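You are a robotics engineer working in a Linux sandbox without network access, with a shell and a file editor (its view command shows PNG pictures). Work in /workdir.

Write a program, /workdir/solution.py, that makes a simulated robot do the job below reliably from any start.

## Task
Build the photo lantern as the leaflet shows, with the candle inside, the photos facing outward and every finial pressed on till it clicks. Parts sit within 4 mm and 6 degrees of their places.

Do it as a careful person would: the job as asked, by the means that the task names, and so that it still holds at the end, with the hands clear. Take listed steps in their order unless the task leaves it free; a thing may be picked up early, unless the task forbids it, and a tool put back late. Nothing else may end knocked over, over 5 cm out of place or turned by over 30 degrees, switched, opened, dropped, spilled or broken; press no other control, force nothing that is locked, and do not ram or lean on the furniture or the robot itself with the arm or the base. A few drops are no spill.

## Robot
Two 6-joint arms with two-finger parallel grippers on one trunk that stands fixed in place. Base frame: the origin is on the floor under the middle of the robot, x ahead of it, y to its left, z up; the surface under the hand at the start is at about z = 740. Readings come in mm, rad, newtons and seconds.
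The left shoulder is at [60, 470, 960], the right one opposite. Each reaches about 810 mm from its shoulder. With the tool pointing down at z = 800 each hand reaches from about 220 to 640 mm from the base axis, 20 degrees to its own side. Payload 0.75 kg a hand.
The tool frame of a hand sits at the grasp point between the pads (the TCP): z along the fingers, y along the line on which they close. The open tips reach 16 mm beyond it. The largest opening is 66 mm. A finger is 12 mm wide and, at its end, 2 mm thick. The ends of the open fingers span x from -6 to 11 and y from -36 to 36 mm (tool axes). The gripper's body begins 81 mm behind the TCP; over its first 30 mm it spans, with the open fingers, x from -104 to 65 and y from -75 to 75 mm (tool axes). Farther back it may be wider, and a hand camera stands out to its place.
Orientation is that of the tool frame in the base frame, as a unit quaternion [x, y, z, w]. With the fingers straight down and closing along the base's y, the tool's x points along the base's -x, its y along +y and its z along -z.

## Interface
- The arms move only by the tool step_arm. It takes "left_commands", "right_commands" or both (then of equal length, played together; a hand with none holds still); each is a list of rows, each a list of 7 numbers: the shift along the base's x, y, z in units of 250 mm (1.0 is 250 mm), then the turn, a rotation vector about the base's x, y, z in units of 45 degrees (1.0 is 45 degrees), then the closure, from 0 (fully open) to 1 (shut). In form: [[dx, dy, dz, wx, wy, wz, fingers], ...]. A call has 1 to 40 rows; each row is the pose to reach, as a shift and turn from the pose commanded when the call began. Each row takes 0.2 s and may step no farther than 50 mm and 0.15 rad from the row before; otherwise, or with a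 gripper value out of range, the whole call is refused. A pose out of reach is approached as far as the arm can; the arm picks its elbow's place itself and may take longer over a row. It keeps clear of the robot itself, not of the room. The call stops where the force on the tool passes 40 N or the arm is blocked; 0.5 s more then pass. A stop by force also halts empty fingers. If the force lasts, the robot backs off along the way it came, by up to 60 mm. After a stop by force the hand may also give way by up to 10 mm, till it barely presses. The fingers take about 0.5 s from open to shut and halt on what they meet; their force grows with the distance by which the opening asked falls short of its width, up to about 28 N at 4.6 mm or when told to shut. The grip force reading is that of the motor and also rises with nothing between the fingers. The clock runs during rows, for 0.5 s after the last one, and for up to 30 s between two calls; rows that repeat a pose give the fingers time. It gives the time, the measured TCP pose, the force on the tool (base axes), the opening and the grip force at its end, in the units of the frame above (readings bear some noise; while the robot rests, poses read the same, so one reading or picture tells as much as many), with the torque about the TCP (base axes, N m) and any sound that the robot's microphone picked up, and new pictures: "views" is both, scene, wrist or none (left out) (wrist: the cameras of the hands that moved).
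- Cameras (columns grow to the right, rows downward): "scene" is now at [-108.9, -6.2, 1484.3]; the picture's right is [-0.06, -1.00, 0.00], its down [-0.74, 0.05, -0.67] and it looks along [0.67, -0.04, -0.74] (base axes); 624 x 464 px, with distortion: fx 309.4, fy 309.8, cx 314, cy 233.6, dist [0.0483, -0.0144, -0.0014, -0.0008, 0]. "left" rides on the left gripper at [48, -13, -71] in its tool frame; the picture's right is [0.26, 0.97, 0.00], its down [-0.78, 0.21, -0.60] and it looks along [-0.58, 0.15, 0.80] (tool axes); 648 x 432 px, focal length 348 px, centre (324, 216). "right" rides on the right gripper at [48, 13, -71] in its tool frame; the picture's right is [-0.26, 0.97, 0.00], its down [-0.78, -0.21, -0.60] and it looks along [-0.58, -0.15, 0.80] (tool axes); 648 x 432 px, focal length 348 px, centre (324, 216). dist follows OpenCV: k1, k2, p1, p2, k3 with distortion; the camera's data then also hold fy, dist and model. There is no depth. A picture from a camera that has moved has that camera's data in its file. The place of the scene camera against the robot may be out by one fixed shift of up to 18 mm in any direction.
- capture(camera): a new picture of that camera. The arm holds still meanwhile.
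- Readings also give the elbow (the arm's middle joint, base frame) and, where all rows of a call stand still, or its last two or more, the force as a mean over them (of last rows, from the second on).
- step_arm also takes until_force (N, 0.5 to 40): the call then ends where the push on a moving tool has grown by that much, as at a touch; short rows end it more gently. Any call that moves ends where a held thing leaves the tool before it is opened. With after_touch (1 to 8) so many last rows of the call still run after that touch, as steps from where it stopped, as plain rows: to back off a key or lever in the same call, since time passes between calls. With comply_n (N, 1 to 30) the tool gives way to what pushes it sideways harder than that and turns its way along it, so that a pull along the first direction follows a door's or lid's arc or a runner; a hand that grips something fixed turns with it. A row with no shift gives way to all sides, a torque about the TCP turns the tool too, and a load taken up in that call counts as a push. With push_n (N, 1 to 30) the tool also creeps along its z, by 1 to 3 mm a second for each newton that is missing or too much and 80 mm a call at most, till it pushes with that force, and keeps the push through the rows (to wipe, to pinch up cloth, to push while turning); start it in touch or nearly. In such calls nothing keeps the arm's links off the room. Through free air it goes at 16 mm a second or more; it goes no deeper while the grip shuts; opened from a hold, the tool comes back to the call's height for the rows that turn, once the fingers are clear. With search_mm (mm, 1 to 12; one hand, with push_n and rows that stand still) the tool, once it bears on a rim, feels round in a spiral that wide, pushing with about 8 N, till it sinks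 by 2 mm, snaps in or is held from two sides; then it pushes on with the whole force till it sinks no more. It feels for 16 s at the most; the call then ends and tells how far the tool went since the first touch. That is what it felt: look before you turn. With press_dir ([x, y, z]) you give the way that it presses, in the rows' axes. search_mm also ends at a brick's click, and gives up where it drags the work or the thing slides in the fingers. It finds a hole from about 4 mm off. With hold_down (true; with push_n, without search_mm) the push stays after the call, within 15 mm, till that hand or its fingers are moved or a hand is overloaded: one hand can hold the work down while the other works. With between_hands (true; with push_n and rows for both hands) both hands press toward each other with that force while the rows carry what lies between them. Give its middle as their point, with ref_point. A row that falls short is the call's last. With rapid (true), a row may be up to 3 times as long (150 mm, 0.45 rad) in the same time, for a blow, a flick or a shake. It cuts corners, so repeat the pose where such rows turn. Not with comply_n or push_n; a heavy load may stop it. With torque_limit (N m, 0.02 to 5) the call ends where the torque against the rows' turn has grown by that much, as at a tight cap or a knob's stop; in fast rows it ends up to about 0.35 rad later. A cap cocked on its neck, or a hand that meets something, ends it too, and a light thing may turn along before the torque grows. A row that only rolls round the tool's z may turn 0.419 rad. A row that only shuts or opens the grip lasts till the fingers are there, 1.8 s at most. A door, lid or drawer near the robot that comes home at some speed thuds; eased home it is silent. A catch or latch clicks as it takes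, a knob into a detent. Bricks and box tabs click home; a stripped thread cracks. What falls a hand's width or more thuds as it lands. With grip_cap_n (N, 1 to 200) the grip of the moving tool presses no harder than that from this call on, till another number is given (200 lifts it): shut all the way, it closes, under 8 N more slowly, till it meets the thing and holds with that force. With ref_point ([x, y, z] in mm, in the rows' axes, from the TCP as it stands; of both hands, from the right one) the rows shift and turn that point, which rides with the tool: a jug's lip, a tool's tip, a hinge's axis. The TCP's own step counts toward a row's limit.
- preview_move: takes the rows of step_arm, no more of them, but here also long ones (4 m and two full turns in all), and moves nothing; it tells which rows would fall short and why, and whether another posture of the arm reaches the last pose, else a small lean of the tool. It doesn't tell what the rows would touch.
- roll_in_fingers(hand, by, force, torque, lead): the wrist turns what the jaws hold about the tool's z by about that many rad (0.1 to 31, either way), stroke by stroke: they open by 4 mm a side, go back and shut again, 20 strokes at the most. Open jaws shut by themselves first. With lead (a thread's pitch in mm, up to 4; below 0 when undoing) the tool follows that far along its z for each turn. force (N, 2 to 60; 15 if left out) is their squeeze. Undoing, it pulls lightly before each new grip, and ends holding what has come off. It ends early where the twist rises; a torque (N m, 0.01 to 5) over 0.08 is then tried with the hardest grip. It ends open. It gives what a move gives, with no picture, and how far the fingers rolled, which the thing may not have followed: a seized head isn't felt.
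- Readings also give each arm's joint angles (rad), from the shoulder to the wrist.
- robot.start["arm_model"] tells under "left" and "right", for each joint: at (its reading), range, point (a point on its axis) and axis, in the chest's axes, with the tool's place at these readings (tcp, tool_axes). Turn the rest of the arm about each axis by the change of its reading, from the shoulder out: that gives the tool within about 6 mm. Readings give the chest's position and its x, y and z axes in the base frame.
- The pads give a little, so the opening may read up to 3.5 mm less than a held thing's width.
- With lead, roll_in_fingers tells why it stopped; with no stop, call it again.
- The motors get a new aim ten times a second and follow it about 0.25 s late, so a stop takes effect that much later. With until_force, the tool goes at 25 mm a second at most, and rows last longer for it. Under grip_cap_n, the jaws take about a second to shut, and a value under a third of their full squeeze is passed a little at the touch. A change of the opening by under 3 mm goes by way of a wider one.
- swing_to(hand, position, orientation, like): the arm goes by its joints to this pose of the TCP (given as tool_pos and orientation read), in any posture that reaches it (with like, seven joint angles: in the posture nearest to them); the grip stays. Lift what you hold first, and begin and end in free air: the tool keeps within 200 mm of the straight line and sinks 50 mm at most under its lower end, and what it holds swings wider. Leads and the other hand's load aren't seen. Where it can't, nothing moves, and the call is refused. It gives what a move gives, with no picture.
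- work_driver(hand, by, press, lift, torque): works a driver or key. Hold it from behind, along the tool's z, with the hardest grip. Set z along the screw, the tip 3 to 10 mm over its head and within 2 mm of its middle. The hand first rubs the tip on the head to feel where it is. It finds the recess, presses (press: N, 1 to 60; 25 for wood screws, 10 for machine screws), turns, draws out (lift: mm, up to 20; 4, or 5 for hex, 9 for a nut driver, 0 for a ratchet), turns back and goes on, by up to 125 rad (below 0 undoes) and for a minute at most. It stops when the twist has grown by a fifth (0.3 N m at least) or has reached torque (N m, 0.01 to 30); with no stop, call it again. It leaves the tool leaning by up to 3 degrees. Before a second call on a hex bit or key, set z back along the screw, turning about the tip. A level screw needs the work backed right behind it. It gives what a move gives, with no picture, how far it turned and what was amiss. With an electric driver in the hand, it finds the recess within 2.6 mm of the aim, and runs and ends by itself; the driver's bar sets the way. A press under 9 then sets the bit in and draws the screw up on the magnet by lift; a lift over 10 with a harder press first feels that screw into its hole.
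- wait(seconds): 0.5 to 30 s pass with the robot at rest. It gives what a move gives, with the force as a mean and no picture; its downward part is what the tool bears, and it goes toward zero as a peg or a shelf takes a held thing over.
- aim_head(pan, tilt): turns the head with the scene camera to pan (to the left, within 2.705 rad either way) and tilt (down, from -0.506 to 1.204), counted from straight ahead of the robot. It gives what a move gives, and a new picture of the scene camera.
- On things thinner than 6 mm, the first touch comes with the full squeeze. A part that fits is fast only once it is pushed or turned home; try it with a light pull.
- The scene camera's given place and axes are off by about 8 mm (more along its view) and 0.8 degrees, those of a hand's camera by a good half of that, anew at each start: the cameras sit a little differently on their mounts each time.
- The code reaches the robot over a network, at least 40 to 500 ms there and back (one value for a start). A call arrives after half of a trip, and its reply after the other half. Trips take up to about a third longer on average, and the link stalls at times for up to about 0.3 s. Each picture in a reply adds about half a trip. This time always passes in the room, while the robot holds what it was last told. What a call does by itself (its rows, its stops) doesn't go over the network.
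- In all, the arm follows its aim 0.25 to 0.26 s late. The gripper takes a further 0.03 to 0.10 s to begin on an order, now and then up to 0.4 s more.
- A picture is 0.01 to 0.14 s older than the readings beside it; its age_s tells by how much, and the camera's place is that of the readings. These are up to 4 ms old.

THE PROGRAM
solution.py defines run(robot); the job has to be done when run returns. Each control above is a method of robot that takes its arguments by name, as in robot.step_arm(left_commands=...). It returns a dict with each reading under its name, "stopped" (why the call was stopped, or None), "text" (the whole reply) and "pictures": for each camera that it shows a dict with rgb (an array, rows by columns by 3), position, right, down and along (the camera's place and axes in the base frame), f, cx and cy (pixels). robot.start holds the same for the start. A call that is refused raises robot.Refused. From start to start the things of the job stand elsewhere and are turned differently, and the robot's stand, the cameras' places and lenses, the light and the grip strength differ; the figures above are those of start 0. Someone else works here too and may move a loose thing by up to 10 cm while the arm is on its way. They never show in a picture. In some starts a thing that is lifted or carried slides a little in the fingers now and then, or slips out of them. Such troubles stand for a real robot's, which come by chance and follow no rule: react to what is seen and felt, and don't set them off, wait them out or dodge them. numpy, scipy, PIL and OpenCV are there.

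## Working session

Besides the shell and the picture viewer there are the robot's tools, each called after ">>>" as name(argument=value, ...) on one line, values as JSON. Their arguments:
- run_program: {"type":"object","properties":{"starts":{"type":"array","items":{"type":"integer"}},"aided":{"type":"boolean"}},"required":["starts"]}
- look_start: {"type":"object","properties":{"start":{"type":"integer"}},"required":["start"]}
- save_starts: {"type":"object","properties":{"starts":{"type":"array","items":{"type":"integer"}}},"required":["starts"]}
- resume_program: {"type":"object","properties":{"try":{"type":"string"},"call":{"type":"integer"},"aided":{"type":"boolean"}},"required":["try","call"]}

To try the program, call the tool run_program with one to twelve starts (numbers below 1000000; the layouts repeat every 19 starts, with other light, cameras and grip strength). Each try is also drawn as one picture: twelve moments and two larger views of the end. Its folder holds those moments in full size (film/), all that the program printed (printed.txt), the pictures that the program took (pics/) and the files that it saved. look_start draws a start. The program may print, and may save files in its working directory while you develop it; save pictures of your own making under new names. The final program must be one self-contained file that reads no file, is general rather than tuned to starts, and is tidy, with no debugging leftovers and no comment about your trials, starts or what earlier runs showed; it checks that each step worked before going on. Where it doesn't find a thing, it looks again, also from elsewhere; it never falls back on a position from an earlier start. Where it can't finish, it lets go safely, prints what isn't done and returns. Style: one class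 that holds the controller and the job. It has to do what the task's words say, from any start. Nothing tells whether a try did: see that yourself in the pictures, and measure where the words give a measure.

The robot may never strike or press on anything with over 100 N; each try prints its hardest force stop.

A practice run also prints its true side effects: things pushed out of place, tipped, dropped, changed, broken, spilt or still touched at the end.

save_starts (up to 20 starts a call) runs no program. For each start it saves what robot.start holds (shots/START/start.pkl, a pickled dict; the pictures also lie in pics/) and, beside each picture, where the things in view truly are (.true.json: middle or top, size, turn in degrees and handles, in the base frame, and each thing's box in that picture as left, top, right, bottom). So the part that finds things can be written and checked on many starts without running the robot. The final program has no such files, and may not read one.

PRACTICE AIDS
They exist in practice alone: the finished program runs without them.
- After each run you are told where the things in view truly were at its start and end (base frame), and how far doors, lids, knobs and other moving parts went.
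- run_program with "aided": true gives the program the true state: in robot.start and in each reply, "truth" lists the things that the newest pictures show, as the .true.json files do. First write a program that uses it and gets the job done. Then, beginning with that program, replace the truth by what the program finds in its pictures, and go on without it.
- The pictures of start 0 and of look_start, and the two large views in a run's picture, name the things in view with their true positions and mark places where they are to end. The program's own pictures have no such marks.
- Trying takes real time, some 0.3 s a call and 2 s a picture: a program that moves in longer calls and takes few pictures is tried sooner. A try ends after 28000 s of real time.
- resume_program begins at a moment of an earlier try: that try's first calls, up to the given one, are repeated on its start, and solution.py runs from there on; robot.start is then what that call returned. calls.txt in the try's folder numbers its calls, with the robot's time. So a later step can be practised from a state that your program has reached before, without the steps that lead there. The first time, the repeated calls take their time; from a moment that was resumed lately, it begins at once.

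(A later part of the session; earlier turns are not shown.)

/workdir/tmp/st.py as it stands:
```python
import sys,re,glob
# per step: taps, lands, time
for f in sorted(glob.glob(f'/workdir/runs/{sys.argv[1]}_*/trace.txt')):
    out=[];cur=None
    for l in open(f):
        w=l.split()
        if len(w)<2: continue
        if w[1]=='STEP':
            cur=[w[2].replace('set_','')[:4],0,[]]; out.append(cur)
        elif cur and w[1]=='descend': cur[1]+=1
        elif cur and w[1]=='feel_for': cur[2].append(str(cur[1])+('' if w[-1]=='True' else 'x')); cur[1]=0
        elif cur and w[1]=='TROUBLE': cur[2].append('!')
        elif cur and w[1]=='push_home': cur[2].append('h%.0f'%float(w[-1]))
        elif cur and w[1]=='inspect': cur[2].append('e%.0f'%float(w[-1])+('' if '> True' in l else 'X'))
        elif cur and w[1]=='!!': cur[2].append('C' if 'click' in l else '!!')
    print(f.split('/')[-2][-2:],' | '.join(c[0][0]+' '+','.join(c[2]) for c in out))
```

```bash
cd /workdir && ls && wc -l src/* && python3 tmp/st.py 016 | head -120
```

```text
__pycache__
dev
mk.sh
pics
runs
shots
solution.py
src
start0
tmp
  167 src/10_geometry.py
  117 src/20_parts.py
  393 src/30_vision.py
  309 src/40_control.py
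  242 src/50_looking.py
  519 src/60_job.py
    4 src/90_main.py
 1751 total
34 g  | b h-1 | p 3,h1,e-1 | p 1,h2,e0 | p 1,h2,e-0 | p 1,h-0,e-0 | p 1,h1,e1 | p 1,h1,e-0 | c 1,h0,e-1 | t 1,h-1,e-1 | s 1,1,h0,e2 | s 1,1,h1,e2 | s 1,1,h1,e2 | s 1,2,h1,e1 | s 1,1,3,h-0,e2 | s 1,1,h0,e1 | f 1,!!,h-1,e0,h-3,e1 | f 1,!!,h-3,e0,!!,h-3,!!,!!,e0 | f ! | r  | f 1,!!,h-3,!!,!!,e0,h-3,!!,!!,e0 | f 1,!!,!!,h-0,!!,!!,e1,!!,!!,!!,h-1,e1 | f 1,!!,!!,h-3,!!,!!,e1,!!,!!,h-2,!!,!!,e-1 | f !!,!!,! | r  | f 1,!!,h-3,!!,!!,e0,h-3,e0 | < !!,! | r  | < ! | r  | < ! | r  | < ! | r  | < ! | r  | < ! | p  | p 
35 g  | b h3 | p 9x,2,h3,e-0 | p 1,h-1,e1 | p 1,h-0,e1 | p 1,h1,e1 | p 1,h3,e0 | p 6,h-4,! | r  | p ! | r  | p ! | r  | p ! | r  | p ! | r  | p ! | p  | p 
36 g  | b h0,h-1 | p 2,h1,e1 | p 10x,9,h8,! | r  | p 1,h0,e-0 | p 1,h-0,e1 | p 1,h-0,e-0 | p 1,h-0,e0 | p ! | r  | p ! | r  | p ! | r  | p ! | r  | p ! | r  | p ! | p  | p 
38 g  | b  | p 1,h1,e-1 | p 1,h2,e-1 | p 1,h-0,e-0 | p 1,h-0,e-1 | p 1,h1,e0 | p 1,h-0,e-1 | c 1,h-1,e-1 | t 1,h-1,e-1 | s 1,1,h-0,e3 | s 1,2,h3,e3 | s 1,! | r  | s 3,h0,e2 | s 1,3,h1,e0 | s 1,1,h2,e1 | s 1,1,h0,e4X,h5,e3 | f 1,!!,h-1,e1,h-1,!!,!!,e1 | f 1,!!,!!,h-3,!!,!!,e-0,h-5,e0 | f 1,!!,!!,h-4,!!,e-0,!!,h-5,!!,!!,e-0 | f 1,!!,h-0,e0,h-2,!!,!!,e0 | f 1,!!,!!,!!,h-4,!!,!!,e1,!!,h-4,!!,!!,e-0 | f !!,!!,!!,! | r  | f 1,!!,!!,h-4,!!,e0,!!,h-4,e1 | < !!,! | p  | p 
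40 g  | b h0,h-2 | p 1,h-1,e-1 | p 2,h2,e-1 | p 1,h-1,e-2 | p 1,h-1,e-1 | p 1,h-0,e1 | p 1,h-0,e-0 | c 1,h-1,e-1 | t 1,h-1,e-1 | s 4,1,h-0,e2 | s 1,2,h1,e1 | s 1,4,h1,e2 | s 1,3,h1,e1 | s 1,4x,4,h1,e1 | s 1,1,h1,e-2 | f 1,!!,h-2,e1,h-1,e0 | f 2,!!,h0,!!,e2,!!,!!,h-4,!!,e-0 | f 1,!!,!!,h-2,e1,h-1,!!,!!,e-0 | f 1,!!,!!,h-5,!!,!!,e-0,h-3,e-0 | f 1,!!,!!,!!,h-3,!!,!!,e2,!!,!!,!!,!!,h-4,!!,!!,e2 | f 2,!!,!!,h-3,!!,e-0,!!,!!,h-2,!!,e2 | <  | p  | p 
42 g  | b  | p 1,h2,e-0 | p 1,h2,e0 | p 1,h2,e-1 | p 1,h2,e-0 | p 1,h0,e0 | p 2,h-0,e0 | c 1,h-1,e-1 | t 1,h-1,e-1 | s ! | r  | s 1,1,h0,e2 | s 2,1,h-0,e1 | s 1,1,h-0,e2 | s 1,1,h1,e1 | s 1,3,h1,e1 | s 1,!!,! | r  | s ! | r  | s ! | r  | s ! | r  | s ! | r  | s ! | p  | p 
43 g  | b h-2 | p 1,h-1,e-0 | p 1,h1,e-1 | p 1,h-1,e0 | p 1,h-0,e0 | p 8,h-5,!!,! | r  | p 1,h0,e-1 | p ! | r  | p ! | r  | p ! | r  | p ! | r  | p ! | r  | p ! | p  | p 
47 g  | b h1,h-0 | p 2,h2,e-1 | p 1,h2,e-1 | p 1,h1,e0 | p 1,h-1,e-1 | p 1,h-0,e-0 | p 1,h1,e-0 | c 1,h-1,e-1 | t !!,! | r  | t 1,h-1,e-1 | s 3,2,h0,e2 | s !!,! | r  | s 5x,5x,5x,4,! | r  | s ! | r  | s 8x,! | r  | s 4,7x,! | r  | s ! | p  | p h17 | p 
49 g  | b h0,h1 | p 1,h-2,e-1 | p 2,h3,e-1 | p 5x,1,h-1,e-1 | p 1,h0,e-1 | p 6x,2,h5,e0 | p 1,h2,e0 | c 1,h-0,e-1 | t 1,h-2,e-1 | s 1,1,h0,e1 | s 1,3,h-0,e2 | s 1,1,h-0,e2 | s 3,3,h1,e-3 | s 1,1,h0,e1 | s 1,1,h0,e2 | f 1,!!,h-5,e0,h-6,e1 | f 1,!!,h-1,!!,!!,e1,h-5,!!,!!,e1 | f 1,!!,h-6,!!,!!,e0,h-5,e0 | f 1,!!,!!,!!,h-6,!!,!!,!!,e2,!!,!!,h-6,!!,!!,!!,e1 | f !!,2,!!,h-3,!!,!!,e0,!!,h-5,!!,!!,e0 | f 1,!!,!!,h2,!!,e2,!!,!!,h-7,!!,!!,e0 | < !!,! | p  | p 
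50 g  | b  | p 1,h-0,e-0 | p 1,h0,e-1 | p 1,h-0,e-0 | p 1,h-0,e0 | p 5x,6,h-2,! | r  | p 6x,6x,8,h-5,! | r  | p ! | r  | p ! | r  | p ! | r  | p ! | p  | p 
51 g  | b  | p 1,h1,e0 | p 1,h-1,e-0 | p 1,h-1,e-0 | p 1,h-1,e-0 | p 1,h-0,e0 | p 7,h-4,!!,! | r  | p ! | r  | p ! | r  | p ! | r  | p ! | r  | p ! | p  | p 
52 g ! | r  | g  | b h-1,! | r  | b  | p 1,h3,e-1 | p 1,h-1,e-0 | p 1,h1,e-1 | p 1,h-1,e-0 | p 1,h3,e1 | p 1,h2,e-0 | c 1,h-1,e-1 | t 1,h-1,e-1 | s 1,1,h0,e1 | s 1,6x,1,h-0,e-0 | s 4,1,h0,e1 | s 1,3,h0,e2 | s 1,1,h0,e0 | s 1,1,h0,e2 | f 1,!!,h-5,!!,!!,e1,h-4,!!,!!,e0 | f 1,!!,h-5,!!,!!,e1,h-5,!!,!!,e1 | f 2,!!,h-1,!!,e2,!!,!!,!!,h-8,!!,e2 | f 1,!!,h-5,!!,e2,!!,h-6,!!,!!,e1 | f !!,1,!!,h-3,!!,!!,e0,h-1,!!,!!,e-0 | f ! | r  | f 1,!!,!!,h-5,!!,!!,e0,h-4,!!,!!,e0 | < !!,! | r  | < ! | p  | p 
```

```bash
cd /workdir && cat src/60_job.py
```

```text
    # ------------------------------------------------------------ handling

    def above(self, part, grasp):
        """By how much a hand must rise from a grasp to be clear of the part."""
        return max(40.0, part.model.height - carry(inverse(grasp), 16 * UP)[2] + 8)

    def take_hold(self, part, plan):
        """Looks at a part from just above and grips it."""
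        arm, grip = plan.arm, plan.grip
        self.make_way(arm)
        self.set_fingers(arm, grip.opening)
        self.travel(arm, raised(plan.tool, self.above(part, plan.grasp)))
        if not self.find(self.snap(arm), part, 10):
            raise RuntimeError(f"the {part.name} is not where it was")
        goal = nearest(tool_poses(part, part.pose, plan.grasp), plan.tool)
        self.glide(arm, goal, 14)
        self.align(arm, goal, 1.8, 1.2 * DEG, 2)
        self.relax(arm)
        self.set_fingers(arm, 0)
        tool = tool_of(arm)
        if not -4.5 < arm.opening - grip.width < 2.5:
            self.set_fingers(arm, grip.opening)
            self.glide(arm, raised(tool, self.above(part, plan.grasp)))
            raise RuntimeError(f"the fingers missed the {part.name}")
        return nudged(plan.grasp, gap(plan.grasp, inverse(tool) @ goal @ plan.grasp) * (1, 0, 1, 0, 1, 0))

    def pick(self, part, plan, lift):
        """Grips a part and lifts it along its own axis."""
        part.grasp, part.origin = self.take_hold(part, plan), (part.holder, part.pose)
        plan.arm.held, part.grip, part.end, part.holder, part.clicked = part, plan.grip, plan.end, None, False
        self.glide(plan.arm, shift(part.pose[:3, 2] * lift) @ tool_of(plan.arm), 10, GENTLY)

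    def ready(self, part, grip, goal, arms=None, extra=(), lift=25.0):
        """Plans how to take a part, once the arm that is to do it has seen it."""
        for _ in range(3):
            plan = self.plan(arms or [arm for arm in self.arms if arm.calibrated], part, grip, goal, extra, lift)
            target = self.top if part.holder is self.base and self.top.holder else part.holder or part
            if plan and target.seen_by == plan.arm.name:
                return plan
            arm = plan.arm if plan else min(arms or self.arms, key=lambda arm: apart(shoulder(arm.name), place(part.pose)))
            if not plan and target.seen_by:
                break
            self.locate(arm, target)
        return None

    def fetch(self, parts, seats, grip, arms, lift):
        """Picks up the first of some parts that can be brought to one of some seats, or one that missed its seat."""
        for arm in self.arms:
            if arm.held:
                return arm
        astray = [(part, part.goal) for part in self.family(self.base)[1:] if not self.is_home(part)]
        for part, seat in astray or product(parts, seats):
            plan = self.ready(part, grip, self.expected(self.base) @ seat, arms, (), lift)
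            if plan:
                part.goal = seat
                self.pick(part, plan, 35)
                return plan.arm
        raise RuntimeError("the next part can't be brought to its place")

    def holding_at(self, arm, pose):
        """The tool pose, nearest to the planned one, that puts the held part at a pose."""
        return nearest(tool_poses(arm.held, pose, arm.held.grasp), arm.held.end)

    def bring(self, arm, goal, height, plate):
        """Carries the held part to where the hand's camera sees its goal, and its foot against a plain ground."""
        part, tool = arm.held, self.holding_at(arm, raised(goal, height))
        ahead, eye = -level(yaw(tool)), place(tool @ MOUNTS[arm.name]) - place(tool @ part.grasp)
        short = np.clip((eye[2] + 20) * np.tan(np.pi - lean(tool) + 14 * DEG) + eye @ ahead, 20, 130)
        effort, ground = self.judge(arm, part.grip.width, lift=0), self.ground(8)
        edges, options = carry(plate.pose, plate.model.rims[:, 0]), []
        for back, side, up in product((0, 12, 24, -12), (0, 12, -12, 24, -24), (0, 25, 60, 110)):
            pose = shift(-ahead * (short + back) + np.cross(UP, ahead) * side + up * UP) @ tool
            foot = place(pose @ part.grasp)
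            plain = np.linalg.norm(edges - (foot - eye * (foot[2] - edges[0, 2]) / eye[2]), axis=1).min()
            cost = effort(pose) + max(0, 14 - plain) / 4 + np.linalg.norm([back, side, up]) / 30
            options.append((cost if headroom(ground, carry(pose @ part.grasp, bulk(part.model))) > 8 else np.inf, pose))
        poses = [pose for cost, pose in sorted(options, key=lambda option: option[0]) if cost < np.inf]
        for _ in range(3):
            self.travel(arm, poses[0] if poses else tool)
            view = self.snap(arm)
            held = self.see_held(arm, view)
            if (self.find(view, plate, 6) or self.find(view, plate, 30)) and held:
                return
            poses = [pose for pose in poses if np.linalg.norm(place(pose) - place(poses[0])) > 28]
        raise RuntimeError(f"the {plate.name} is not where it was" if held else f"the {part.name} is not seen in the fingers")

    def hover(self, arm, pose, angle):
        """Brings the held part near a pose, and to within an angle of its attitude."""
        goal = self.holding_at(arm, pose)
        rise = tool_of(arm)[2, 3] - goal[2, 3]
        if rise > 25:
            self.travel(arm, goal)
        else:
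            self.glide(arm, goal, 14)
        self.align(arm, goal, 3.5, angle)

    def sink_in(self, arm, plate, depth, doubt, catch, angle, skid=0.0):
        """Brings the held part upright over its seat and feels for the way in, which begins depth above the seat.

        A tap makes the foot skid outward, so it is aimed that much short.
        """
        part = arm.held
        for widen in (1.0, 1.3, 1.7, 2.2):
            self.bring(arm, self.expected(self.base) @ part.goal, depth + 20, plate)
            self.hover(arm, raised(levelled(self.base.pose) @ part.goal, depth + 8), angle)
            self.find(self.snap(arm), plate, 6)
            mouth = shift(carry(self.base.pose @ part.goal, depth * UP)) @ turn_z(yaw(tool_of(arm))) @ shift(skid, 0, 0)
            if self.feel_for(arm, place(part.grasp), mouth, widen * np.array(doubt), catch, min(depth, 5), 5):
                return
            self.glide(arm, raised(tool_of(arm), 15), 8, GENTLY)
        raise RuntimeError(f"the {part.name} did not go in")

    def push_home(self, arm, goal, force):
        """Moves the held part straight down to its goal, stirs it if it sticks, and presses till it clicks or up to a force."""
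        part = arm.held
        end = raised(tool_of(arm), goal[2, 3] - part.pose[2, 3] - 1.5)
        self.glide(arm, end, 3, GENTLY)
        for radius in (1.5, 3.0):
            if part.pose[2, 3] - goal[2, 3] > 3.5:
                circle = [shift(radius * level(angle)) @ end for angle in np.arange(0, 4 * np.pi, SIXTH / 2)]
                self.drive(arm, [joints_for(arm, pose) for pose in (*circle, end, end)], -radius * UP)
        for push in range(4, force + 1, 4):
            if not part.clicked:
                self.drive(arm, [joints_for(arm, end)] * 3, -push * UP)

    def let_go(self, arm):
        """Opens the fingers on a part that stands on the table or in its seat in the lantern, and lifts them off."""
        part, lift = arm.held, self.above(arm.held, arm.held.grasp)
        self.relax(arm)
        arm.held, part.grasp = None, None
        if part.goal is not None:
            part.holder, part.seat = self.base, part.goal
        part.pose = self.expected(part)
        self.set_fingers(arm, part.grip.opening - 3)
        self.glide(arm, raised(tool_of(arm), lift), 14)

    def seat(self, arm, force):
        """Pushes the held part home, lets go and looks; one that is in line but too high is gripped and pushed again."""
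        part = arm.held
        for more in (0, 4, 8):
            self.push_home(arm, self.base.pose @ part.goal, force + more)
            self.let_go(arm)
            if part.clicked:
                return
            self.inspect(arm, part)
            if self.is_home(part) and (part not in self.finials or more):
                return
            plan = self.plan([arm], part, part.grip, self.base.pose @ part.goal, lift=0)
            if more == 8 or not plan or part in (self.candle, self.top) or apart(place(part.seat), place(part.goal)) > 4:
                raise RuntimeError(f"the {part.name} does not sit right")
            self.pick(part, plan, 0)

    def put_back(self, arm):
        """Sets the held part down where it was taken from; a threaded slide is left where it is."""
        part, (holder, pose) = arm.held, arm.held.origin
        if not self.is_threaded(part):
            self.travel(arm, self.holding_at(arm, raised(pose, 25)))
            self.push_home(arm, pose, 0)
        part.goal = None
        self.let_go(arm)
        part.holder, part.pose = holder, pose

    def put_aside(self, part, grip, keep_out):
        """Moves a small part to a free spot near an arm, outside some solids."""
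        plan = self.ready(part, grip, None)
        if plan is None:
            raise RuntimeError(f"the {part.name} is out of reach")
        arm = plan.arm
        solids = [footprint(corners) for corners in self.solids([part]) + keep_out]
        spots = [np.array([x, y, TABLE]) for x in np.arange(260, 640, 15.0) for y in np.arange(-620, 621, 15.0)]
        costs = [(2 * max(0, 75 + max(inside(corners, spot) for corners in solids)) + 4 * max(0, 35 - inside(self.mat, spot))
                  + abs(apart(shoulder(arm.name), spot) - 420) / 4 + apart(spot, place(part.pose)) / 20, *spot) for spot in spots]
        for _, *spot in sorted(costs)[:1200:8]:
            plan = self.plan([arm], part, grip, shift(spot), keep_out[:1])
            if plan:
                part.goal = None
                self.pick(part, plan, 30)
                self.travel(arm, self.holding_at(arm, raised(shift(spot), 15)))
                self.push_home(arm, shift(spot), 0)
                return self.let_go(arm)
        raise RuntimeError(f"there is no room for the {part.name}")

    # ------------------------------------------------------------ the base

    def get_bearings(self):
        """Finds the parts, and learns the arms' errors on the two plates."""
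        self.survey()
        missing = [part.name for part in self.parts if part.pose is None and part not in (self.candle, *self.finials)]
        if missing:
            raise RuntimeError("not found: " + ", ".join(missing))
        plates = (self.top, self.base)
        rough = [place(plate.pose) for plate in plates]
        self.learn_arm(self.left, self.top, 4)
        for arm in self.arms:
            self.learn_arm(arm, self.base, 5)
        offsets = [(place(plate.pose) - spot) * (1, 1, 0) for plate, spot in zip(plates, rough) if plate.seen_by]
        if not offsets:
            raise RuntimeError("the hands' cameras found neither plate")
        self.scene_shift += np.mean(offsets, 0)
        self.mat += np.mean(offsets, 0)
        for part in self.parts:
            if part.pose is not None and not part.seen_by and not part.holder:
                self.settle(part, shift(np.mean(offsets, 0)) @ part.pose)
        for arm, rack in ((self.right, self.slide_rack), (self.left, self.pillar_rack)):
            if arm.calibrated:
                self.locate(arm, rack)
        self.search(self.candle)
        self.oriented = True

    def work_way(self):
        """The way along which the base can be slid to where both arms work best on it."""
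        start = place(self.base.pose)
        small = [part for part in (self.candle, *self.finials) if part.pose is not None]
        large = [footprint(corners) for corners in self.solids([self.base, *small, *self.pillars, *self.slides])]

        def room(spot):
            return -max(inside(corners, spot) for corners in large)

        def way_to(spot, bend):
            via = (start + spot) / 2 + bend * np.cross(UP, spot - start)
            return np.concatenate([np.linspace(start, via, 5), np.linspace(via, spot, 5)[1:]])

        def spot_cost(spot):
            left, right = (apart(shoulder(hand), spot) for hand in SIDE)
            return (2 * max(0, left - 555) + max(0, right - 570) + 0.05 * (left + right) + 0.6 * max(0, 160 - room(spot))
                    + 20 * max(0, 120 - room(spot)) + 20 * max(0, 75 - inside(self.mat, spot)) + 0.03 * apart(start, spot)
                    + 8 * sum(apart(place(part.pose), spot) < 160 for part in small))

        spots = sorted((np.array([x, y, TABLE]) for x in np.arange(340, 540, 8.0) for y in np.arange(-100, 220, 8.0)), key=spot_cost)
        ways = [(spot_cost(spot) + 10 * abs(bend) + 20 * max(0, min(122, room(start)) - min(map(room, way_to(spot, bend)[1:-1]))),
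                 way_to(spot, bend)) for spot in spots[:250] for bend in (0, 0.15, -0.15, 0.3, -0.3)]
        return min(ways, key=lambda entry: entry[0])[1]

    def bring_base(self):
        """Slides the base to where both arms reach it, once the small parts are out of its way."""
        self.search(self.candle)
        way = self.work_way()
        lantern = LANTERN + way[-1]
        swept = np.concatenate([lathe([(PLATE_RADIUS + 8, 1)]) + spot for spot in way])
        for part, grip in [(self.candle, CANDLE_GRIP)] + [(finial, FINIAL_GRIP) for finial in self.finials]:
            if part.pose is not None and (inside(footprint(swept), place(part.pose)) > -grip.width / 2 - 8 or (
                    apart(place(part.pose), way[-1]) < 200 and not self.plan(self.arms, part, grip, None, [lantern]))):
                self.put_aside(part, grip, [lantern, swept])
        for _ in range(3):
            if apart(place(self.base.pose), way[-1]) > 12:
                self.slide_base(way)
                way = np.linspace(place(self.expected(self.base)), way[-1], 3)
        for arm in self.arms:
            self.learn_arm(arm, self.base, 4 if arm.calibrated else 7)
            if not arm.calibrated:
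                raise RuntimeError(f"the {arm.name} hand's camera did not find the base")
        self.work_spot, self.first_heading = way[-1], yaw(self.base.pose)

    def slide_base(self, way):
        """Drags the base by the fingertips, set into its recess."""
        opening, plans = 22, []
        for arm, tilt, swing in product(self.arms, (0, 8, 16, 24, 32), (0, 20, -20, 40, -40)):
            if arm.calibrated:
                effort = self.judge(arm, opening, [self.base])
                attitude = pointing(place(CANDLE_SEAT), bearing(arm.name, way[-1]) + swing * DEG, tilt * DEG) @ shift(-3, 0, -17.5)
                plans.append((max(effort(shift(spot) @ attitude) for spot in way) + tilt / 10, arm, attitude))
        cost, arm, attitude = min(plans, key=lambda plan: plan[0])
        if cost == np.inf:
            raise RuntimeError("the base is out of reach")
        self.make_way(arm)
        self.set_fingers(arm, opening)
        self.travel(arm, raised(shift(place(self.base.pose)) @ attitude, 60))
< truncated lines 269-270 >
...Error("the base is not where it was")
        start = place(self.base.pose)
        depth = (start[2] - TABLE - 1) * UP
        self.glide(arm, raised(shift(start) @ attitude, 12), 20)
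        self.glide(arm, raised(shift(start) @ attitude, -1), 4, -1.5 * UP)
        for before, spot in zip((start, way[len(way) // 2]), (way[len(way) // 2], way[-1])):
            along = (spot - before) / np.linalg.norm(spot - before)
            self.glide(arm, shift(spot + depth + 9 * along) @ attitude, 8, 3.5 * along - 1.5 * UP)
        self.glide(arm, shift(way[-1] + 3 * UP) @ attitude, 10, GENTLY)
        self.glide(arm, raised(tool_of(arm), 60), 14)
        self.base.spot += 1
        self.settle(self.base, shift(way[-1]) @ turn_z(yaw(self.base.pose)))
        self.locate(arm, self.base)

    # ------------------------------------------------------------ pillars, candle and top

    def free_seats(self, seats, arm):
        """The seats that no part has taken, the farthest from an arm first."""
        return sorted((seat for seat in seats if not any(part.goal is seat and self.is_home(part) for part in self.parts)),
                      key=lambda seat: -apart(shoulder(arm.name), place(self.base.pose @ seat)))

    def set_pillar(self):
        """Sets the nearest pillar of the rack into the farthest free hole."""
        pillars = sorted(self.family(self.pillar_rack)[1:], key=lambda part: apart(shoulder("left"), place(part.pose)))
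        arm = self.fetch(pillars, self.free_seats(PILLAR_SEATS, self.left), PILLAR_GRIP, [self.left], 45)
        self.sink_in(arm, self.base, HOLE_DEPTH, (0.7, 0.4), (1.2, 1.0), 0.8 * DEG, 0.6)
        self.seat(arm, 0)

    def set_candle(self):
        """Sets the candle into the recess, from a spot near an arm if it stands too far for an upright hand."""
        upright = SimpleNamespace(**{**vars(CANDLE_GRIP), "tilts": CANDLE_GRIP.tilts[:5]})
        self.search(self.candle)
        if self.candle.grasp is None and not self.ready(self.candle, upright, self.expected(self.base) @ CANDLE_SEAT):
            self.put_aside(self.candle, CANDLE_GRIP, [LANTERN + place(self.base.pose)])
        arm = self.fetch([self.candle], [CANDLE_SEAT], upright, None, 25)
        self.sink_in(arm, self.base, RECESS_DEPTH, (0.7, 0.4), (1.0, 0.8), 1.0 * DEG, 0.4)
        self.seat(arm, 0)

    def set_top(self):
        """Lowers the top onto the six pins."""
        arm, pin = self.left, PILLAR_LENGTH - PILLAR_SHOULDER
        if not arm.held and not self.top.holder:
            self.locate(arm, self.base)
        self.fetch([self.top], [TOP_SEAT], KNOB_GRIP, [arm], 40)
        goal = levelled(self.base.pose) @ TOP_SEAT
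        self.travel(arm, self.holding_at(arm, raised(goal, pin + 20)))
        if not self.see_held(arm, self.snap(arm)):
            raise RuntimeError("the top is not seen in the fingers")
        self.hover(arm, raised(goal, pin + 6), 0.45 * DEG)
        if not self.feel_for(arm, place(self.top.grasp), raised(goal, pin), (1.5, 1.5), (1.8, 1.8), 9, 4):
            self.glide(arm, raised(tool_of(arm), 20), 8, GENTLY)
            self.put_back(arm)
            raise RuntimeError("the top did not go onto the pins")
        self.seat(arm, 4)

    # ------------------------------------------------------------ slides

    def turn_lantern(self, heading):
        """Turns the lantern on the table by its knob."""
        arm = self.left
        for _ in range(5):
            angle = wrap(heading - yaw(self.base.pose))
            if abs(angle) < 7 * DEG:
                return
            angle, top = np.clip(angle, -80 * DEG, 80 * DEG), self.expected(self.top)
            effort, plans = self.judge(arm, KNOB_GRIP.opening, [self.top], lift=40), []
            for tilt in KNOB_GRIP.tilts:
                grasp = grasp_of(KNOB_GRIP, tilt)
                for tools in zip(*(tool_poses(self.top, top @ turn_z(angle * share), grasp) for share in (0, 0.5, 1))):
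                    plans.append(SimpleNamespace(cost=max(map(effort, tools)) + tilt / 12, arm=arm, grasp=grasp, tool=tools[0], grip=KNOB_GRIP))
            plan = min(plans, key=lambda plan: plan.cost)
            if plan.cost == np.inf:
                raise RuntimeError("the lantern's knob is out of reach")
            self.take_hold(self.top, plan)
            top, start, slack = levelled(self.top.pose), tool_of(arm), np.sign(angle) * 5 * DEG
            drift = np.clip((self.work_spot - place(top)) * (1, 1, 0), -4 * abs(angle), 4 * abs(angle))
            self.glide(arm, shift(drift) @ top @ turn_z(angle + slack) @ inverse(top) @ start, 16, GENTLY)
            self.relax(arm)
            self.settle(self.top, levelled(tool_of(arm) @ inverse(start) @ top) @ turn_z(-slack))
            self.set_fingers(arm, KNOB_GRIP.opening)
            self.glide(arm, raised(tool_of(arm), 45), 14)
            view = self.snap(arm)
            if not self.find(view, self.top, 12) and not self.find(view, self.top, 30):
                raise RuntimeError("the lantern is not where it was turned to")
        raise RuntimeError("the lantern does not turn")

    def take_post(self, seat):
        """Puts the left hand's camera where it sees the face of a slide that the right hand brings to a seat."""
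        goal, grasp = self.expected(self.base) @ seat, self.right.held.grasp
        hand = carry(goal @ inverse(grasp), self.body(self.right))
        poses = self.viewpoints(self.left, self.base, (350, 380, 410), (25, 18, 32), (15, 0, 30, -15), (0,), 30, place(goal), [hand + 130 * UP])
        if not poses:
            raise RuntimeError("the left hand finds no place to watch from")
        self.set_fingers(self.left, OPENING)
        self.travel(self.left, poses[0])

    def watch(self, plate, pivot):
        """Measures with the left camera how the held slide stands against a plate; it is surest at the height pivot."""
        slide, tool, view = self.right.held, tool_of(self.right), self.snap(self.left)
        view.hidden = cover(view, [carry(tool, finger(self.right.opening, side)) for side in (1, -1)], 4)
        found = find_plate(view, plate.model, plate.pose, spread([5, 5, 3], [0.6, 0.6, 1.5]), self.blind(view, plate))
        if not is_sure(found):
            return
        view.pose = plate.pose @ inverse(found.pose) @ view.pose
        ledge = carry(self.base.pose @ slide.goal @ shift(0, -8, SLIDE_BODY), block(100, 16, -TOP_HEIGHT, 0))
        doubt = spread([1.5, 0.5, 1.5], [0.4, 1.0, 0.5], slide.pose, (slide.pose[2, 3] - pivot) * UP)
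        found = fit(view, slide.model, slide.pose, doubt, cover(view, [ledge], 1))
        if found.share > 0.45:
            slide.pose, slide.grasp = found.pose, inverse(tool) @ found.pose

    def is_threaded(self, part):
        """Whether a part is a slide that hangs in the top's slot."""
        if part not in self.slides or part.goal is None:
            return False
        miss = gap(self.base.pose @ part.goal, part.pose)
        return np.hypot(*miss[:2]) < 15 and miss[2] < SLIDE_BODY - 5

    def thread_slide(self, arm):
        """Puts the held slide into the top's slot: first the near corner, then the rest of its foot."""
        slide, corner, slant = arm.held, shift(SLIDE_WIDTH / 2, 0, 0), turn_y(5 * DEG)
        for _ in range(4):
            self.bring(arm, self.expected(self.base) @ slide.goal, SLIDE_BODY + 22, self.top)
            mouth = raised(levelled(self.base.pose) @ slide.goal, SLIDE_BODY) @ shift(SLOT_LENGTH / 2 - 3.5, 0, 0)
            self.hover(arm, raised(mouth, 8) @ slant @ inverse(corner), 0.7 * DEG)
            self.find(self.snap(arm), self.top, 6)
            self.watch(self.top, slide.pose[2, 3])
            mouth = raised(levelled(self.base.pose) @ slide.goal, SLIDE_BODY) @ shift(SLOT_LENGTH / 2 - 3.5, 0, 0)
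            if self.feel_for(arm, place(slide.grasp @ corner), mouth, (0.5, 0.5), (2.5, 0.65), 4, 5):
                attitude = shift(-place(slide.pose @ corner)) @ tool_of(arm)
                path = [joints_for(arm, shift(carry(mouth, (along, 0, -down))) @ attitude)
                        for along, down in ((1.5, 3.5), (3, 3.5), (4, 3.5), (4.5, 4), (4.5, 5), (4.5, 7), (4.5, 9), (4, 11), (3.5, 13), (3.5, 13))]
                self.drive(arm, path, GENTLY)
                if carry(inverse(mouth), place(slide.pose @ corner))[2] < -8.5:
                    return
            self.glide(arm, raised(tool_of(arm), 20), 8, GENTLY)
        raise RuntimeError(f"the {slide.name} did not go into the top's slot")

    def lower_slide(self, arm):
        """Lowers the threaded slide between the pillars and feels for the base's slot."""
        slide = arm.held
        mouth = levelled(self.base.pose @ slide.goal, self.base.pose[2, 3] + BASE_HEIGHT)
        if slide.pose[2, 3] > mouth[2, 3] + 85:
            self.glide(arm, self.holding_at(arm, raised(mouth, 85)), 5, GENTLY)
        for _ in range(5):
            self.glide(arm, self.holding_at(arm, raised(mouth, 6)), 8, GENTLY)
            self.watch(self.base, self.top.pose[2, 3])
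            if apart(place(slide.pose), place(mouth)) < 2.5:
                if self.feel_for(arm, place(slide.grasp), mouth, (0.4, 0.7), (0.9, 1.4), 4, 3, 0):
                    return
            self.glide(arm, self.holding_at(arm, raised(mouth, 30)), 8, GENTLY)
        raise RuntimeError(f"the {slide.name} did not go into the base's slot")

    def set_slide(self):
        """Turns the next seat to the side where the right hand holds a slide with its photo outward, and drops one in."""
        count = sum(map(self.is_home, self.slides))
        seat, centre = SLIDE_SEATS[(round((np.pi - self.first_heading) / SIXTH - 0.5) + count) % 6], place(self.base.pose)
        if not any(self.is_threaded(slide) for slide in self.slides if not self.is_home(slide)):
            ahead = bearing("right", centre) + np.arcsin(SLOT_CIRCLE / apart(shoulder("right"), centre))
            self.turn_lantern(ahead + np.pi - yaw(seat))
        slides = [slide for slide in self.family(self.slide_rack)[1:] if slide.model.colour == SLIDE_ORDER[count]]
        slides.sort(key=lambda slide: apart(shoulder("right"), place(slide.pose)))
        arm = self.fetch(slides, [seat], SLIDE_GRIP, [self.right], SLIDE_BODY + 12)
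        self.take_post(seat)
        if not self.is_threaded(arm.held):
            self.thread_slide(arm)
        self.lower_slide(arm)
        self.seat(arm, 0)

    # ------------------------------------------------------------ finials

    def finial_seats(self, finial, effort=np.inf):
        """The free pins to which a finial can be brought with less than some effort, the best first."""
        plans = [(self.plan(self.arms, finial, FINIAL_GRIP, self.expected(self.base) @ seat, lift=35), seat)
                 for seat in self.free_seats(FINIAL_SEATS, self.right)]
        return [seat for _, seat in sorted(((plan.cost, seat) for plan, seat in plans if plan and plan.cost < effort),
                                           key=lambda entry: entry[0])]

    def set_finial(self):
        """Presses a finial onto a free pin till it clicks; the lantern is turned if no such pin is in easy reach."""
        loose = [part for part in self.finials if not self.is_home(part)]
        if all(part.pose is None for part in loose):
            self.survey()
        if all(part.pose is None for part in loose):
            self.search(loose[0])
        finial = max((part for part in loose if part.pose is not None),
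                     key=lambda part: (part.grasp is not None or part.holder is not None, part.pose[1, 3]))
        seats = []
        if finial.grasp is None and finial.holder is None:
            arm = min(self.arms, key=lambda arm: apart(shoulder(arm.name), place(finial.pose)))
            self.locate(arm, finial)
            if apart(shoulder(arm.name), place(finial.pose)) > 640 and not self.finial_seats(finial, 5.5):
                self.put_aside(finial, FINIAL_GRIP, [LANTERN + place(self.base.pose)])
            if not self.finial_seats(finial, 5.5):
                corner = place(self.free_seats(FINIAL_SEATS, arm)[-1])
                self.turn_lantern(bearing(arm.name, place(self.base.pose)) + np.pi - np.arctan2(corner[1], corner[0]))
            seats = self.finial_seats(finial)
        arm = self.fetch([finial], seats, FINIAL_GRIP, None, 35)
        self.sink_in(arm, self.top, PILLAR_LENGTH - PILLAR_SHOULDER - TOP_HEIGHT, (0.8, 0.8), (1.8, 1.8), 1.2 * DEG)
        self.seat(arm, 28)

    # ------------------------------------------------------------ the whole job

    def recover(self):
        """Gets the hands clear and finds out anew where things are; a threaded slide is not pulled out."""
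        for arm in self.arms:
            if not arm.parked:
                self.relax(arm)
            if arm.held and arm.held.goal is None:
                self.put_back(arm)
        if not self.is_threaded(self.right.held):
            self.survey()
            for part in self.parts:
                part.seen_by = None

    def steps_left(self):
        """What is still to do, in the leaflet's order, each with the step that takes it further."""
        def astray(*parts):
            return sum(not self.is_home(part) for part in parts)

        turned = self.first_heading is not None and abs(wrap(yaw(self.base.pose) - self.first_heading)) > 7 * DEG
        steps = [(not self.oriented, "finding the parts", self.get_bearings),
                 (self.work_spot is None, "placing the base", self.bring_base),
                 (astray(*self.pillars), f"{astray(*self.pillars)} of the pillars", self.set_pillar),
                 (astray(self.candle), "the candle", self.set_candle),
                 (astray(self.top), "the top", self.set_top),
                 (astray(*self.slides), f"{astray(*self.slides)} of the slides", self.set_slide),
                 (astray(*self.finials), f"{astray(*self.finials)} of the finials", self.set_finial),
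                 (turned, "turning the lantern back", lambda: self.turn_lantern(self.first_heading))]
        return [(what, step) for due, what, step in steps if due]

    def attempt(self, step, *arguments):
        """Runs a step and tells whether it got through."""
        try:
            step(*arguments)
        except Exception as trouble:
            print(f"Trouble: {trouble}")
            return False
        return True

    def build(self):
        troubles = 0
        while self.steps_left() and troubles < 6:
            worked = (not troubles or self.attempt(self.recover)) and self.attempt(self.steps_left()[0][1])
            troubles = 0 if worked else troubles + 1
        for arm in self.arms:
            if arm.held and not self.attempt(self.put_back, arm):
                self.attempt(self.set_fingers, arm, OPENING)
            self.attempt(self.park, arm)
        left = [what for what, _ in self.steps_left()]
        print("Not done: " + ", ".join(left) if left else "The lantern is built.")
```

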